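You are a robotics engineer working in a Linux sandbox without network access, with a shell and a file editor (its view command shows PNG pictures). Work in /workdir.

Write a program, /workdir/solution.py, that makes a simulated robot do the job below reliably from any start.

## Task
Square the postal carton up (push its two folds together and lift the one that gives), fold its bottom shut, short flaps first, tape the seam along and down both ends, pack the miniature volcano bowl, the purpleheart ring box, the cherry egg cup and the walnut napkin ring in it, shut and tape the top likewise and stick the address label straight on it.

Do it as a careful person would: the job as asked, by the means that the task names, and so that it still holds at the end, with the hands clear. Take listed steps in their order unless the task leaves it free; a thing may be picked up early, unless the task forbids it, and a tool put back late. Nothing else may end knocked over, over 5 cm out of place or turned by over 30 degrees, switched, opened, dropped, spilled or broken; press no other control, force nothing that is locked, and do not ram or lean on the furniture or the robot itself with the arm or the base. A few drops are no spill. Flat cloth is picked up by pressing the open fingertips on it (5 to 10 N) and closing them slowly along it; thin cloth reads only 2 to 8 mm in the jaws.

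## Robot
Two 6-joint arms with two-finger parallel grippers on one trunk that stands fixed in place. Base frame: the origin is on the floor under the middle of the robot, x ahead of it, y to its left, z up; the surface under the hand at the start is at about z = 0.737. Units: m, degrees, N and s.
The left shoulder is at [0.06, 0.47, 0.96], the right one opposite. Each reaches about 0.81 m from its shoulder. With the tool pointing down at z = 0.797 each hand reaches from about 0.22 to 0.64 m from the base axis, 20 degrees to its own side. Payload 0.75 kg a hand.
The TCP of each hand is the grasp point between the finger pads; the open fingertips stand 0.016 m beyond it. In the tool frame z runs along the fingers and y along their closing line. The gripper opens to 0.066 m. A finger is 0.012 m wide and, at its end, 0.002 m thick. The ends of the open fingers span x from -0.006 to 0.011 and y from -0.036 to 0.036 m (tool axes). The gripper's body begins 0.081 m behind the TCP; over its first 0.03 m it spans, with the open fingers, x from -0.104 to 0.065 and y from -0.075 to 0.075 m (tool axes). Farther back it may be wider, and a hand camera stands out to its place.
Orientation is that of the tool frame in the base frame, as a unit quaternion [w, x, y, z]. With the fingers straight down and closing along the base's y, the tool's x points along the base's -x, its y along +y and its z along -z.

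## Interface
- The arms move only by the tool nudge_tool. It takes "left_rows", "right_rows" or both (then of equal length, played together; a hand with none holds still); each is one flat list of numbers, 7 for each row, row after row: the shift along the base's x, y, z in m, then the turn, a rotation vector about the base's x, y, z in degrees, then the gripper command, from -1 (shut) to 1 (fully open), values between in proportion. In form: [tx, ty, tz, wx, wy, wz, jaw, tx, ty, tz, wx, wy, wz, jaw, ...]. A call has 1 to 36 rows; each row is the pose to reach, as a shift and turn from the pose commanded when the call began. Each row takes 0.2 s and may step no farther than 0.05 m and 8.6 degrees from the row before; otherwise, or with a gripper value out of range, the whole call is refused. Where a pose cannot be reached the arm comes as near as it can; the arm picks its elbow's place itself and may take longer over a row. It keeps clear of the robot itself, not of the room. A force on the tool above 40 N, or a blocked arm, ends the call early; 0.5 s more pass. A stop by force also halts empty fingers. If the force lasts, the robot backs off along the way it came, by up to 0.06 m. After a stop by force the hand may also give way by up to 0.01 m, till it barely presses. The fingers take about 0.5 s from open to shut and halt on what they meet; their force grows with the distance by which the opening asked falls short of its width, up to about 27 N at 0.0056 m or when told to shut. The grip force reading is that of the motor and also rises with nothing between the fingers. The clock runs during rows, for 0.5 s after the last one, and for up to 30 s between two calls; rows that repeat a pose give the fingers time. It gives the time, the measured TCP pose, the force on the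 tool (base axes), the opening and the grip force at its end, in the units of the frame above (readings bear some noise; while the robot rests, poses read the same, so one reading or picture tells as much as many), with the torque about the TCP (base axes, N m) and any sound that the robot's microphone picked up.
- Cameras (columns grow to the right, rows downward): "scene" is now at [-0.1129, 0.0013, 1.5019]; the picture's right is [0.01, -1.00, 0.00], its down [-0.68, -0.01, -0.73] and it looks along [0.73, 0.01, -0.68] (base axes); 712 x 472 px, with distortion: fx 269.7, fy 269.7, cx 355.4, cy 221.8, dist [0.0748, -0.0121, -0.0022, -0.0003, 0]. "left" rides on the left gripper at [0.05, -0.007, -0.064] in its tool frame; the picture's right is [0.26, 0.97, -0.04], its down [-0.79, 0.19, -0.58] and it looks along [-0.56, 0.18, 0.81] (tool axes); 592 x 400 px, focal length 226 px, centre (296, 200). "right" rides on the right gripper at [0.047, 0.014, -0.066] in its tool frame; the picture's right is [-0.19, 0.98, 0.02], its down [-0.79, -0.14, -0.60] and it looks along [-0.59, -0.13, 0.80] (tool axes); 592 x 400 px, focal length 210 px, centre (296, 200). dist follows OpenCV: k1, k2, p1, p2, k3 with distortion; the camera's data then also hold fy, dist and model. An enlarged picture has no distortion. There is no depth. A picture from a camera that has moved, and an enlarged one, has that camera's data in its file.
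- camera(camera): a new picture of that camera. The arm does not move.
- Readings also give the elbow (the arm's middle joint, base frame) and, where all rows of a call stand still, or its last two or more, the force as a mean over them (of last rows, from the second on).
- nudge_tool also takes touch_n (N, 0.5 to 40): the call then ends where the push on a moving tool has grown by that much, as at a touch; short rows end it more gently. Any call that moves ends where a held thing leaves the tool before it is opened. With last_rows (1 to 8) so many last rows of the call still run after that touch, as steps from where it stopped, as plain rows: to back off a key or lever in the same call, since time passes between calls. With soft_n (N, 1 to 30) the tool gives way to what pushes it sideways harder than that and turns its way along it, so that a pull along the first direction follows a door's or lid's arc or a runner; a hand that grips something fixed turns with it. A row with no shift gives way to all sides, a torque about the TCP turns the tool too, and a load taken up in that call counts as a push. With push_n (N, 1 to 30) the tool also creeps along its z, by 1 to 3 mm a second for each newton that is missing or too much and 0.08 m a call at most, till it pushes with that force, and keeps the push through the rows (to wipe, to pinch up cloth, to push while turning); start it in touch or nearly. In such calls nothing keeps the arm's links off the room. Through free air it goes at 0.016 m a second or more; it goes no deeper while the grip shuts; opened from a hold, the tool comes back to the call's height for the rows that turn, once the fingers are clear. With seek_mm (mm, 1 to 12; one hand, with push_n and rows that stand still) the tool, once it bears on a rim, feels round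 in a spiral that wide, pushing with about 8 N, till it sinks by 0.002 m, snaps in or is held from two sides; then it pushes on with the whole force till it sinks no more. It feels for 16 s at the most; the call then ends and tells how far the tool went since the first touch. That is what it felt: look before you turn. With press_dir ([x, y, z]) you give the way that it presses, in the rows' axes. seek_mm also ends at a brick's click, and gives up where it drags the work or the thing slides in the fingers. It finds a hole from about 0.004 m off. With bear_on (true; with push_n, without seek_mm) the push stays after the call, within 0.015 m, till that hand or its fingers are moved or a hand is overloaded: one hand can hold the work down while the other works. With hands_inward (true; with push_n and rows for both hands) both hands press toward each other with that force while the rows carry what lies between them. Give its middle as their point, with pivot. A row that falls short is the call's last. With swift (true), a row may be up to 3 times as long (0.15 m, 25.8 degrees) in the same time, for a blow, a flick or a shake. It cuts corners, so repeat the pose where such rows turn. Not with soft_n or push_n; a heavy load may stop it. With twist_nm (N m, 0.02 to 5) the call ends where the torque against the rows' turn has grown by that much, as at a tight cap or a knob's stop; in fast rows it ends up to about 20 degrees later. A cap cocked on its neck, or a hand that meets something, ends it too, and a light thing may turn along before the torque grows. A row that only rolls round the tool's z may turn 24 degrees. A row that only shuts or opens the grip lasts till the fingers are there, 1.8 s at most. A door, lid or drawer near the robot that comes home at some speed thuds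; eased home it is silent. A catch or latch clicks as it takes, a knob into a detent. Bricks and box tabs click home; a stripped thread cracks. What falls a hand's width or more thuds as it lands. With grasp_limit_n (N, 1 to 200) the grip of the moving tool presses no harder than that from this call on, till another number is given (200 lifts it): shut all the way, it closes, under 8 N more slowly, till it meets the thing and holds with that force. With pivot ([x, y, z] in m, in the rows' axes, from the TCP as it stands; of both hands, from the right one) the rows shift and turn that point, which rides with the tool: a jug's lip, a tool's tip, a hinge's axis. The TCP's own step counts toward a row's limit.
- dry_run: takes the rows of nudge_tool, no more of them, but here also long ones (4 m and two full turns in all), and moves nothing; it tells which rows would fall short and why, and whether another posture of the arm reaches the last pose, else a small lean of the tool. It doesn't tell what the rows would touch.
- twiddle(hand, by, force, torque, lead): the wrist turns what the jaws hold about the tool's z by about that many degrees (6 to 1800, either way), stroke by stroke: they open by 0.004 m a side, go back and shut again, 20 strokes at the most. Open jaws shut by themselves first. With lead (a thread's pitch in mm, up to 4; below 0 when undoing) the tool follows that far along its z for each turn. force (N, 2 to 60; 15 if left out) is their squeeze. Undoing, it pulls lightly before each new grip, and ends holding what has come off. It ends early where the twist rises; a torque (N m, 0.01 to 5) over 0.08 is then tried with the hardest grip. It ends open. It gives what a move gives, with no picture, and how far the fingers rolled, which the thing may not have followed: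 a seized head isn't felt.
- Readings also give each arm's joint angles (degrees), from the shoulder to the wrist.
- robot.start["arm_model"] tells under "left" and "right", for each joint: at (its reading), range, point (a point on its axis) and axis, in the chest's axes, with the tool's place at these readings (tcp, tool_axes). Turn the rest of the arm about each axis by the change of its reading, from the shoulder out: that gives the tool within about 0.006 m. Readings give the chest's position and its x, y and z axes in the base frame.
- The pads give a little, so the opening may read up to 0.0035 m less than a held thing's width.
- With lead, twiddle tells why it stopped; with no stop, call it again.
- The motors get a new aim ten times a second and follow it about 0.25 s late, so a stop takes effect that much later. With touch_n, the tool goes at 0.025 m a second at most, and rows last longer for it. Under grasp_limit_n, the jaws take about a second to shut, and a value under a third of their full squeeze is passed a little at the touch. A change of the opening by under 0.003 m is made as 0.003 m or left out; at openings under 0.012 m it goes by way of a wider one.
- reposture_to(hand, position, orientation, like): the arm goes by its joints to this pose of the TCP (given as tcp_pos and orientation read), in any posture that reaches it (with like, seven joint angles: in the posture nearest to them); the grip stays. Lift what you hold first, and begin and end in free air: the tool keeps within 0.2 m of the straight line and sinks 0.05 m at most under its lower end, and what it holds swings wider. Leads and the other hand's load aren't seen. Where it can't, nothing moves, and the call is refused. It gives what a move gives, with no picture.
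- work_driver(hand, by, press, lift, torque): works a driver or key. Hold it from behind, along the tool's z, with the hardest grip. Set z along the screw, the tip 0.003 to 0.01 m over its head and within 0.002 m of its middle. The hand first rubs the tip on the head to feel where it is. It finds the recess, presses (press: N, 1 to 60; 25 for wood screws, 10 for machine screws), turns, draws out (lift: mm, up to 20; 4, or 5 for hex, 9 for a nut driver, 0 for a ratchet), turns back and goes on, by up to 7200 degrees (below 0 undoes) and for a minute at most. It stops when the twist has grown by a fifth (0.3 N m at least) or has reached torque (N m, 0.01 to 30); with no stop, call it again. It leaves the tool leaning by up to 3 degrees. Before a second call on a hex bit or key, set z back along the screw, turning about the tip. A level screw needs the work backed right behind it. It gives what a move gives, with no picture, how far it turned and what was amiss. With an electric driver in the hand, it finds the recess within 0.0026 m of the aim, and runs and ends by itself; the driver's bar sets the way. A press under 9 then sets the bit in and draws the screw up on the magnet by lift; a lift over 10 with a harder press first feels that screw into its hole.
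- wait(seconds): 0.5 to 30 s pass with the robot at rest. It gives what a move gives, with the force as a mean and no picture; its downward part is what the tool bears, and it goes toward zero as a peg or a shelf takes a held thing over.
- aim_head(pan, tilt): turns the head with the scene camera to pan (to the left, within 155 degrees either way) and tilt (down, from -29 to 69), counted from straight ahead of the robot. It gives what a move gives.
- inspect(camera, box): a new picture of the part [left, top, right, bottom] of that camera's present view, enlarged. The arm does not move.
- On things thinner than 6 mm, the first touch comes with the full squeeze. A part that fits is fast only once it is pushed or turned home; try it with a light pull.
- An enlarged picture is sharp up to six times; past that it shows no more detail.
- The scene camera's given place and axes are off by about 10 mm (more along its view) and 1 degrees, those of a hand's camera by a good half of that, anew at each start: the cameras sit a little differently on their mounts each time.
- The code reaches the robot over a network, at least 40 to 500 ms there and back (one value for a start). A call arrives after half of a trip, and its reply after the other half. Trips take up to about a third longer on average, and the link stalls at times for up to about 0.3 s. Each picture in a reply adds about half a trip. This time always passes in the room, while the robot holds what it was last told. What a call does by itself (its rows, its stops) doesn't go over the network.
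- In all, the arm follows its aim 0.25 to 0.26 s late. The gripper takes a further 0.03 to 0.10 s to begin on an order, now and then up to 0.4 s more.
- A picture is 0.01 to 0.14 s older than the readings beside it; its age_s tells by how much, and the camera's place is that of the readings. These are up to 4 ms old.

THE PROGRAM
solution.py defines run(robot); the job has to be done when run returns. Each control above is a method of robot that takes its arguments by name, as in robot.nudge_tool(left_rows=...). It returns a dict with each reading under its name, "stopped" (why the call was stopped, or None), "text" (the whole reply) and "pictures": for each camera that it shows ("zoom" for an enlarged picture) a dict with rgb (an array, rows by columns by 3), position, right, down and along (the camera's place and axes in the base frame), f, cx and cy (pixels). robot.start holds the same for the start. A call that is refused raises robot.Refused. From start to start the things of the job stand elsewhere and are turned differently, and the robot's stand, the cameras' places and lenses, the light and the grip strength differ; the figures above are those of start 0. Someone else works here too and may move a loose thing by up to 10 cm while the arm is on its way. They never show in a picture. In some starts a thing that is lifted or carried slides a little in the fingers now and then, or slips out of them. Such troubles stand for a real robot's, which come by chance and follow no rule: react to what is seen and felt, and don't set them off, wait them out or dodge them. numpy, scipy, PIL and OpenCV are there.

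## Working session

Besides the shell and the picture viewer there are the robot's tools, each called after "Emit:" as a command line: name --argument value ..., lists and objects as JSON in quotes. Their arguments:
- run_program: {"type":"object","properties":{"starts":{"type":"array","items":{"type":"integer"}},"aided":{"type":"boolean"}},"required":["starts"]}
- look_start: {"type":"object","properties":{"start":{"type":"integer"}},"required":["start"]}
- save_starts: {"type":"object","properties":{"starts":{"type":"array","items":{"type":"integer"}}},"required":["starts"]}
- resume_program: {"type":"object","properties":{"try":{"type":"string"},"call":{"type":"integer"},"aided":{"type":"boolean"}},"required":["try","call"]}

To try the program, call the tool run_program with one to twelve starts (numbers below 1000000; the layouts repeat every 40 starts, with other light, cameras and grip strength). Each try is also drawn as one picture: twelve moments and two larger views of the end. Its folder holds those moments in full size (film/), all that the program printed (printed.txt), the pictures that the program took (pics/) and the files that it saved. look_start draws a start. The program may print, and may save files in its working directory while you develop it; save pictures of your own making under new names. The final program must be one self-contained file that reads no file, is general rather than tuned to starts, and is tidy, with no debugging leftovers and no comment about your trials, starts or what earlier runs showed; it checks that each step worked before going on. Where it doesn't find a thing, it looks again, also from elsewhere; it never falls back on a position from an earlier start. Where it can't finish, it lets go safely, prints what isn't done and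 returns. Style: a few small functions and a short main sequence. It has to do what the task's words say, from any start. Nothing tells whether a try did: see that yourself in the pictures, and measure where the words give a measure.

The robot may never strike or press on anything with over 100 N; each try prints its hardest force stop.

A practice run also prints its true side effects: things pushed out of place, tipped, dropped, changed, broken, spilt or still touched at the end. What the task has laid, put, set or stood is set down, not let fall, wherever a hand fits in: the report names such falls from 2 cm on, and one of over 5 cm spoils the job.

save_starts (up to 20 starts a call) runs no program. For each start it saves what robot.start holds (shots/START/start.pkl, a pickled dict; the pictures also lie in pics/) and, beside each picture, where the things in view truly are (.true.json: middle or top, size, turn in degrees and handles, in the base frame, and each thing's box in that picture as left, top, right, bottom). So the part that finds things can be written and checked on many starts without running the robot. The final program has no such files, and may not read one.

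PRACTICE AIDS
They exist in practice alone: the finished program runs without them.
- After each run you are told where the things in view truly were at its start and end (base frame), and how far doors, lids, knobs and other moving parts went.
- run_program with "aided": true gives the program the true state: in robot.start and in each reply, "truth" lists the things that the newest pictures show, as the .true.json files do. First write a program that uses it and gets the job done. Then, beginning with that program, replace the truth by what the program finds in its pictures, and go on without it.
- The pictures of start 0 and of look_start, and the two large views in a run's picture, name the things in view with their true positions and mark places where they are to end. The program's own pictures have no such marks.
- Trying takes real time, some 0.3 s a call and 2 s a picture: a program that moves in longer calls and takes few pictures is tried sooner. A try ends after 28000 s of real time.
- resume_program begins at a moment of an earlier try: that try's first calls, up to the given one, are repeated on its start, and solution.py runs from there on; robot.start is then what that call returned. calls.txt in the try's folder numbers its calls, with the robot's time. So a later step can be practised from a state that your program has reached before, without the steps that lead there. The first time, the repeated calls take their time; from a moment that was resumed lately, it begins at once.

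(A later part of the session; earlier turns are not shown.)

```bash
cd /workdir && ls -la . src dev && wc -l src/* dev/*.py
```

```text
.:
total 104
drwxr-xr-x   9 agent agent  4096 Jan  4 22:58 .
drwxr-xr-x  22 root  root   4096 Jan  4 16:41 ..
drwxr-xr-x   2 agent agent  4096 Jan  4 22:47 __pycache__
drwxr-xr-x   2 agent agent  4096 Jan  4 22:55 dev
drwxr-xr-x   2 agent agent  4096 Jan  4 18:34 pics
drwxr-xr-x 128 agent agent  4096 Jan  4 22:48 runs
drwxr-xr-x  32 agent agent  4096 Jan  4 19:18 shots
-rw-r--r--   1 agent agent 53830 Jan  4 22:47 solution.py
drwxr-xr-x   2 agent agent  4096 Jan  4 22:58 src
drwxr-xr-x   3 agent agent  4096 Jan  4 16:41 start0

dev:
total 284
drwxr-xr-x 2 agent agent  4096 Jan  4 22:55 .
drwxr-xr-x 9 agent agent  4096 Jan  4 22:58 ..
-rwxr-xr-x 1 agent agent   826 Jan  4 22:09 all.sh
-rw-r--r-- 1 agent agent  1165 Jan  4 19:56 blk.py
-rw-r--r-- 1 agent agent   941 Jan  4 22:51 cams.pkl
-rwxr-xr-x 1 agent agent   631 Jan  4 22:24 cl.py
-rw-r--r-- 1 agent agent 10764 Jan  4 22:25 core.py
-rw-r--r-- 1 agent agent  4744 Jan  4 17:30 core_old.py
-rw-r--r-- 1 agent agent   859 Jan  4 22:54 data.py
-rw-r--r-- 1 agent agent  5587 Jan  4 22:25 dev0.py
-rw-r--r-- 1 agent agent   550 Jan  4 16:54 e1.py
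-rw-r--r-- 1 agent agent  1847 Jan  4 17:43 e2.py
-rw-r--r-- 1 agent agent   495 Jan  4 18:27 e3.py
-rw-r--r-- 1 agent agent  1241 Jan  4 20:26 e4.py
-rw-r--r-- 1 agent agent   623 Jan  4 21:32 e5.py
-rw-r--r-- 1 agent agent   306 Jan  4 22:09 e6.py
-rw-r--r-- 1 agent agent  2069 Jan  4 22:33 e7.py
-rw-r--r-- 1 agent agent   827 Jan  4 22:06 e8.py
-rw-r--r-- 1 agent agent  2092 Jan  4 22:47 e9.py
-rw-r--r-- 1 agent agent   420 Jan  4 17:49 fl.py
-rw-r--r-- 1 agent agent   866 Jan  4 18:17 gun0.py
-rw-r--r-- 1 agent agent  1759 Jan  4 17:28 ident.py
-rwxr-xr-x 1 agent agent   298 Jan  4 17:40 last.sh
-rw-r--r-- 1 agent agent  1658 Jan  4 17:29 layouts.py
-rw-r--r-- 1 agent agent   602 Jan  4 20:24 lead.py
-rw-r--r-- 1 agent agent   905 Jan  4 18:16 long0.py
-rwxr-xr-x 1 agent agent    93 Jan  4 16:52 mk.sh
-rwxr-xr-x 1 agent agent   342 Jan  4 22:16 mk4.sh
-rwxr-xr-x 1 agent agent   218 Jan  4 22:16 mk5.sh
-rw-r--r-- 1 agent agent  2067 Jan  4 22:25 mock.py
-rw-r--r-- 1 agent agent  2167 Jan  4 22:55 models.py
-rwxr-xr-x 1 agent agent   691 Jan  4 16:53 mont.py
-rw-r--r-- 1 agent agent  6232 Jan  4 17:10 motion0.py
-rw-r--r-- 1 agent agent   272 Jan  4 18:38 off.py
-rw-r--r-- 1 agent agent  2733 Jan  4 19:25 plan.py
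-rw-r--r-- 1 agent agent   193 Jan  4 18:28 rc.py
-rwxr-xr-x 1 agent agent   327 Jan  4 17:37 res.py
-rw-r--r-- 1 agent agent 22596 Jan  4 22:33 st.py
-rw-r--r-- 1 agent agent 11535 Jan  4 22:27 steps.py
-rw-r--r-- 1 agent agent 11305 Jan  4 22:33 steps2.py
-rw-r--r-- 1 agent agent  5149 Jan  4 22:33 steps3.py
-rw-r--r-- 1 agent agent  9706 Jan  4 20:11 steps_old.py
-rw-r--r-- 1 agent agent   787 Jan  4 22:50 t1.py
-rw-r--r-- 1 agent agent  2360 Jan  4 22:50 t2.py
-rw-r--r-- 1 agent agent  1406 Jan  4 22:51 t3.py
-rw-r--r-- 1 agent agent  1643 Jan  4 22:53 t4.py
-rw-r--r-- 1 agent agent  1388 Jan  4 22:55 t5.py
-rw-r--r-- 1 agent agent  1351 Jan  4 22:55 t6.py
-rw-r--r-- 1 agent agent  1725 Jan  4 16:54 tools.py
-rw-r--r-- 1 agent agent  4665 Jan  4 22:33 true.py
-rw-r--r-- 1 agent agent  5815 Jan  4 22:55 vision.py
-rw-r--r-- 1 agent agent  1644 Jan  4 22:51 vt.py

src:
total 48
drwxr-xr-x 2 agent agent  4096 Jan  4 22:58 .
drwxr-xr-x 9 agent agent  4096 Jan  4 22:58 ..
-rw-r--r-- 1 agent agent  9944 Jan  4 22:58 a_core.py
-rw-r--r-- 1 agent agent  4481 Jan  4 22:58 b_plan.py
-rw-r--r-- 1 agent agent  6942 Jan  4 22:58 c_vision.py
-rw-r--r-- 1 agent agent 10787 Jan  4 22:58 d_things.py
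   223 src/a_core.py
   100 src/b_plan.py
   133 src/c_vision.py
   193 src/d_things.py
    20 dev/blk.py
    10 dev/cl.py
   235 dev/core.py
   125 dev/core_old.py
    16 dev/data.py
    95 dev/dev0.py
    13 dev/e1.py
    26 dev/e2.py
    10 dev/e3.py
    16 dev/e4.py
    10 dev/e5.py
     7 dev/e6.py
    32 dev/e7.py
    14 dev/e8.py
    31 dev/e9.py
     7 dev/fl.py
    14 dev/gun0.py
    36 dev/ident.py
    27 dev/layouts.py
    12 dev/lead.py
    14 dev/long0.py
    32 dev/mock.py
    39 dev/models.py
    16 dev/mont.py
   124 dev/motion0.py
     7 dev/off.py
    69 dev/plan.py
     6 dev/rc.py
     8 dev/res.py
     2 dev/st.py
   231 dev/steps.py
   228 dev/steps2.py
    91 dev/steps3.py
   188 dev/steps_old.py
    14 dev/t1.py
    30 dev/t2.py
    17 dev/t3.py
    15 dev/t4.py
    17 dev/t5.py
    18 dev/t6.py
    29 dev/tools.py
    68 dev/true.py
   108 dev/vision.py
    23 dev/vt.py
  2799 total
```

```bash
cd /workdir && cat src/a_core.py src/b_plan.py
```

```text
"""Square a postal carton up, shut and tape its bottom, pack it, shut and tape its top, and label it."""
import re
from collections import namedtuple
from contextlib import suppress
from functools import partial
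from itertools import product, takewhile

import cv2
import numpy as np
from numpy.linalg import norm
from scipy.optimize import least_squares
from scipy.spatial import ConvexHull
from scipy.spatial.transform import Rotation as Rot

X, Y, Z = np.eye(3)
SIDE = {"left": 1.0, "right": -1.0}


class Failed(Exception):
    """A step of the job could not be done."""


def unit(v):
    v = np.asarray(v, float)
    return v / norm(v)


def turn(axis, degrees):
    return Rot.from_rotvec(unit(axis) * np.radians(degrees)).as_matrix()


def rotvec(R):
    return np.degrees(Rot.from_matrix(R).as_rotvec())


def tool_axes(along, camera_side):
    """Tool orientation with the fingers along one vector and the camera toward the other."""
    z = unit(along)
    x = unit(camera_side - z * (z @ camera_side))
    return np.column_stack([x, np.cross(z, x), z])


DOWN = tool_axes(-Z, -X)
UPPER, FORE, HAND, KINK = 0.306, 0.300, 0.200, 11.3


def joints(side, p, R):
    """Joint angles that put the TCP at this pose, or None if it is out of reach."""
    w = p - HAND * R[:, 2] - np.array([0.06, 0.47 * SIDE[side], 0.96])
    r, d = np.hypot(w[0], w[1]), norm(w)
    if d > UPPER + FORE - 1e-3:
        return None
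    yaw = np.degrees(np.arctan2(w[1], w[0]))
    bend = np.degrees(np.arccos((d * d - UPPER ** 2 - FORE ** 2) / (2 * UPPER * FORE)))
    lean = np.degrees(np.arctan2(r, w[2]) - np.arccos((d * d + UPPER ** 2 - FORE ** 2) / (2 * UPPER * d)))
    F = turn(Z, yaw) @ turn(Y, lean + bend - 90)
    M = F.T @ R @ np.array([[0, 0, -1], [0, 1, 0], [1, 0, 0.]])
    a, b, c = Rot.from_matrix(M).as_euler("XYX", degrees=True)
    s = -SIDE[side]
    return np.array([s * yaw, lean - KINK, 0, bend + KINK, s * a, b, s * c])


def tool_pose(side, q):
    """Pose of the TCP at these joint angles."""
    s = -SIDE[side]
    upper = turn(Z, s * q[0]) @ turn(Y, q[1] + KINK)
    fore = upper @ turn(Y, q[3] - KINK - 90)
    R = fore @ Rot.from_euler("XYX", [s * q[4], q[5], s * q[6]], degrees=True).as_matrix() @ np.array([[0, 0, 1], [0, 1, 0], [-1, 0, 0.]])
    return np.array([0.06, 0.47 * SIDE[side], 0.96]) + UPPER * upper[:, 2] + FORE * fore[:, 0] + HAND * R[:, 2], R


LOW = np.array([-175, -104, -999, 2, -175, -105, -175.])
HIGH = np.array([175, 70, 999, 178, 175, 126, 175.])
STIFFNESS = np.array([72, 210, 1, 210, 65, 100, 7.])
SAG = np.array([0, 2.2, 0, 2.0, 4.0, 2.0, 0])
FRICTION = np.array([0.25, 0.03, 0, 0.38, 0.2, 0.1, 0.35])
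LOAD_FRICTION = np.array([0, 1.15, 0, 0.3, 0.5, 0.3, 0])
OPEN, SHUT, NO_PUSH = 1.0, -1.0, np.zeros(3)
Pose = namedtuple("Pose", "p R jaw push", defaults=(None, None, None, NO_PUSH))
Tool = namedtuple("Tool", "tip centre weight")
FINGERS = Tool(0.016 * Z, 0 * Z, 0.0)


def tip_at(point, R, jaw=None, push=NO_PUSH):
    """The pose that puts the fingertips at a point, pushing with a force."""
    return Pose(point - 0.016 * R[:, 2], R, jaw, push)


def margin(q):
    """Degrees left to the nearest joint limit."""
    return -99.0 if q is None else float(min((q - LOW).min(), (HIGH - q).min()))


def blend(R0, R1, t):
    return Rot.from_rotvec(np.radians(rotvec(R1 @ R0.T)) * t).as_matrix() @ R0


def strides(a, b, step, swing):
    """How many rows it takes from one pose to another."""
    return max(1, int(np.ceil(max(norm(b.p - a.p) / step, norm(rotvec(b.R @ a.R.T)) / swing, norm(b.push - a.push) / 3))))


def between(a, b, count):
    return [Pose(a.p + (b.p - a.p) * t, blend(a.R, b.R, t), b.jaw, a.push + (b.push - a.push) * t)
            for t in np.arange(1, count + 1) / count]


class Arm:
    """One arm: its readings, the pose wanted of it, and the pose commanded to get there."""
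    tool = FINGERS

    def __init__(self, side, reading):
        self.side, self.trim = side, np.zeros((2, 7))
        self.read(reading)
        self.rest(OPEN)

    def read(self, reply):
        s = self.side
        if s + "_tcp_pos" in reply:
            self.p = np.array(reply[s + "_tcp_pos"], float)
            self.R = Rot.from_quat(np.roll(reply[s + "_orientation"], -1)).as_matrix()
            self.tip = self.p + 0.016 * self.R[:, 2]
            self.force = np.array(reply[s + "_contact_force"], float)
            self.gap = reply[s + "_finger_gap"]
            self.q = np.array(reply[s + "_joint angles"], float)

    def command(self, pose):
        """The pose to command next so that the soft, sticky joints come to rest at the wanted one."""
        q = joints(self.side, pose.p, pose.R)
        if q is None:
            return pose
        moved = [tool_pose(self.side, q + 0.01 * e) for e in np.eye(7)]
        tip, mass, load = (np.degrees([p - pose.p + (R - pose.R) @ point for p, R in moved]) / 0.01
                           for point in (self.tool.tip, -0.11 * Z, self.tool.centre))
        strain = np.degrees((tip @ pose.push + load[:, 2] * self.tool.weight) / STIFFNESS)
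        self.way, self.last = np.clip(self.way + (q + 0.2 * strain - self.last) / 0.15, -1, 1), q + 0.2 * strain
        q = q + strain + SAG * mass[:, 2] + (FRICTION + LOAD_FRICTION * np.abs(mass[:, 2])) * self.way
        return Pose(*tool_pose(self.side, np.clip(q + (self.trim * self.shares()).sum(0), LOW + 0.3, HIGH - 0.3)), pose.jaw)

    def shares(self):
        return np.array([1 + self.way, 1 - self.way]) / 2

    def rest(self, jaw):
        """Aim at the pose that the arm is in."""
        self.goal, self.way, self.last = Pose(self.p, self.R, jaw), np.zeros(7), joints(self.side, self.p, self.R)
        self.last = self.q if self.last is None else self.last
        self.sent = self.command(self.goal)

    def learn(self):
        """After a move in free air, what is missing corrects later moves, mostly those the same way."""
        wanted, got = (joints(self.side, a.p, a.R) for a in (self.goal, self))
        if wanted is not None and got is not None and abs(got[5]) > 12:
            self.trim = np.clip(self.trim + np.clip(wanted - got, -1, 1) * (0.25 + 0.5 * self.shares()), -2.5, 2.5)


class Rig:
    """The robot with its two arms."""

    def __init__(self, robot):
        self.robot = robot
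        self.left, self.right = Arm("left", robot.start), Arm("right", robot.start)

    def call(self, name, **arguments):
        reply = getattr(self.robot, name)(**arguments)
        self.left.read(reply)
        self.right.read(reply)
        return reply

    def move(self, left=None, right=None, step=0.03, swing=7.0, hold=0, free=False, **options):
        """Straight lines through poses, both hands in step."""
        plan = {arm: w if isinstance(w, list) else [w] for arm, w in ((self.left, left), (self.right, right)) if w}
        rows = {arm: [arm.goal] for arm in plan}
        for i in range(max(map(len, plan.values()))):
            aim = {arm: Pose(*(old if new is None else new for new, old in zip(w[min(i, len(w) - 1)], rows[arm][-1])))
                   for arm, w in plan.items()}
            count = max(strides(rows[arm][-1], aim[arm], step, swing) for arm in plan)
            for arm in plan:
                rows[arm] += between(rows[arm][-1], aim[arm], count)
        self.play({arm: r[1:] + r[-1:] * hold for arm, r in rows.items()}, free, options)

    def swing(self, left=None, right=None):
        """Through free air joint by joint, over whatever is in the way."""
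        ways = {arm: free_way(arm, pose, self.solids()) for arm, pose in ((self.left, left), (self.right, right)) if pose}
        count = max(map(len, ways.values()))
        self.play({arm: way + way[-1:] * (count - len(way)) for arm, way in ways.items()}, True, {})

    def play(self, poses, free, options):
        rows = {arm: [(arm.goal, arm.sent)] for arm in poses}
        commands = {arm: [arm.command(pose) for pose in poses[arm]] for arm in poses}
        for i in range(len(next(iter(poses.values())))):
            count = max(strides(rows[arm][-1][1], commands[arm][i], 0.049, 8.4) for arm in poses)
            for arm in poses:
                rows[arm] += [(poses[arm][i], c) for c in between(rows[arm][-1][1], commands[arm][i], count)]
        rows = {arm: r[1:] for arm, r in rows.items()}
        while all(rows.values()):
            count = min(len(list(takewhile(lambda row: norm(rotvec(row[1].R @ arm.sent.R.T)) < 140, r[:36])))
                        for arm, r in rows.items())
            reply = self.call("nudge_tool", **options, **{
                arm.side + "_rows": [float(v) for _, c in r[:count] for v in (*(c.p - arm.sent.p), *rotvec(c.R @ arm.sent.R.T), c.jaw)]
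                for arm, r in rows.items()})
            slip = re.search(r"stopped in row (\d+).*left the tool", reply["text"])
            count = min(count, int(slip[1])) if slip else count
            for arm, r in rows.items():
                arm.goal, arm.sent = r[count - 1]
                rows[arm] = r[count:]
            if reply["stopped"] or "out of reach" in reply["text"]:
                for arm in rows:
                    self.stay(arm)
                if not slip or any(arm.goal.jaw == SHUT and arm.gap < 0.001 for arm in rows):
                    raise Failed("a thing slipped from the hand" if slip else "a move was cut short")
                return self.play({arm: [pose for pose, _ in r] for arm, r in rows.items()}, False, options)
        for arm in rows if free else ():
            arm.learn()

    def stay(self, arm):
        """After a move that was cut short, aim at the pose that the arm has got to."""
        arm.rest(arm.goal.jaw)
        c = arm.sent
        try:
            self.call("reposture_to", hand=arm.side, position=c.p.tolist(), like=arm.q.tolist(),
                      orientation=np.roll(Rot.from_matrix(c.R).as_quat(), 1).tolist())
        except self.robot.Refused:
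            arm.sent = arm.goal


Solid = namedtuple("Solid", "centre along half round top")
PLATFORM = Solid(np.zeros(3), X, (0.165, 0.7), 0.0, 0.835)
FINGER = np.array([(x * s, y, z, r) for s in (1, -1) for x, y, z, r in (
    (4, 1, 14, 2), (7, 4, 0, 4.5), (9, 7, -15, 7.5), (11, 12, -35, 12), (13, 12, -58, 13))]) / 1000
BODY = np.array([(0, y, z, 18) for y in range(-60, 61, 30) for z in (-89, -118)] + [
    (0, 0, -150, 35), (0, 0, -195, 38), (-42, 0, -125, 18), (-88, 0, -120, 26), (52, 0, -78, 12)]) / 1000


def heading(degrees):
    return turn(Z, degrees) @ X


def axes(along):
    """Level axes: along, to its left, and up."""
    return np.array([[along[0], -along[1], 0], [along[1], along[0], 0], [0, 0, 1]])


def balls(pose):
    """The hand as a set of balls: their centres and radii."""
    finger = FINGER + [0, (pose.jaw + 1) * 0.0165, 0, 0]
    both = np.vstack([finger, finger * [1, -1, 1, 1], BODY])
    return pose.p + both[:, :3] @ pose.R.T, both[:, 3]


def distance(points, solid):
    """How far points are from an upright block with rounded corners."""
    d = np.abs((points - solid.centre) @ axes(solid.along))[..., :2] - solid.half
    side = norm(np.maximum(d, 0), axis=-1) + np.minimum(d.max(-1), 0) - solid.round
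    over = points[..., 2] - solid.top
    return np.hypot(np.maximum(side, 0), np.maximum(over, 0)) + np.minimum(np.maximum(side, over), 0)


def clearance(pose, solids):
    centres, radii = balls(pose)
    return min((distance(centres, solid) - radii).min() for solid in [PLATFORM, *solids])


def ease(arm, poses, solids=()):
    """Above 0 if the arm reaches these poses and touches nothing; 1 with room to spare."""
    worst = 1.0
    for pose in poses:
        q = joints(arm.side, pose.p, pose.R)
        if margin(q) < 0:
            return -9.0
        worst = min(worst, margin(q) / 10, (q[5] - 15) / 12, (165 - abs(q[4])) / 15, clearance(pose, solids) / 0.015)
    return worst


def shifted(pose, by):
    return pose._replace(p=pose.p + by)


def moved(pose, R, about, to):
    """A pose that rides on a thing which turns about a point and takes that point to another."""
    return pose._replace(p=to + R @ (pose.p - about), R=R @ pose.R, push=R @ pose.push)


def finger_at(point, R, side, push=NO_PUSH, gap=0.066):
    """The pose that puts the tip of one open finger, that toward a side, at a point."""
    return tip_at(point - gap / 2 * R[:, 1] * np.sign(R[:, 1] @ side), R, gap / 0.033 - 1, push)


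def gap(a, b):
    """The level gap from the outline of one block to another block."""
    edge = np.linspace(-1, 1, 13)
    outline = np.array([(*p, 0) for t in edge for s in (-1, 1) for p in ((t, s), (s, t))]) * [*a.half, 0]
    return distance(a.centre + outline @ axes(a.along).T, b._replace(top=9)).min() - a.round


def bounds(parts, yaw):
    """The upright block around some parts."""
    points = corners(parts) @ turn(Z, yaw)
    low, high = points.min(0), points.max(0)
    half = (high - low)[:2] / 2
    radius = half.min() if parts[0].shape[1] > 4 else 0.0
    return Solid(turn(Z, yaw) @ (*low[:2] + half, low[2]), heading(yaw), half - radius, radius, high[2])


def free_way(arm, pose, solids):
    """The rows that take an arm to a pose by its joints, with the shoulder raised as far as the room asks."""
    q, jaw = joints(arm.side, pose.p, pose.R), arm.goal.jaw if pose.jaw is None else pose.jaw
    if margin(q) < 0:
        raise Failed(f"a place is out of the {arm.side} arm's reach")

    def leg(a, b):
        poses = [Pose(*tool_pose(arm.side, angles)) for angles in np.linspace(a, b, 9)]
        count = max(strides(*pair, 0.04 / 8, 7.5 / 8) for pair in zip(poses, poses[1:]))
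        return [Pose(*tool_pose(arm.side, angles), jaw) for angles in np.linspace(a, b, count + 1)[1:]]
    ends, ways = [(end.p, clearance(end, solids)) for end in (arm.goal, pose._replace(jaw=jaw))], []
    for lifts in sorted(product((0, 7, 15, 25), repeat=2), key=sum):
        stops = [arm.q, *(np.array([arm.q, q]) - np.outer(lifts, np.eye(7)[1])), q]
        way = [row for a, b in zip(stops, stops[1:]) if norm(a - b) > 0 for row in leg(a, b)] or [pose._replace(jaw=jaw)]
        lack = max(min(0.035, *(room + 0.15 * norm(row.p - p) for p, room in ends)) - clearance(row, solids) for row in way)
        if lack < 0.004:
            return way
        ways.append((lack + sum(lifts) / 5000, way))
    log('  !! tight swing', arm.side, round(1000 * min(w[0] for w in ways)))  # dbg
    return min(ways, key=lambda way: way[0])[1]
```

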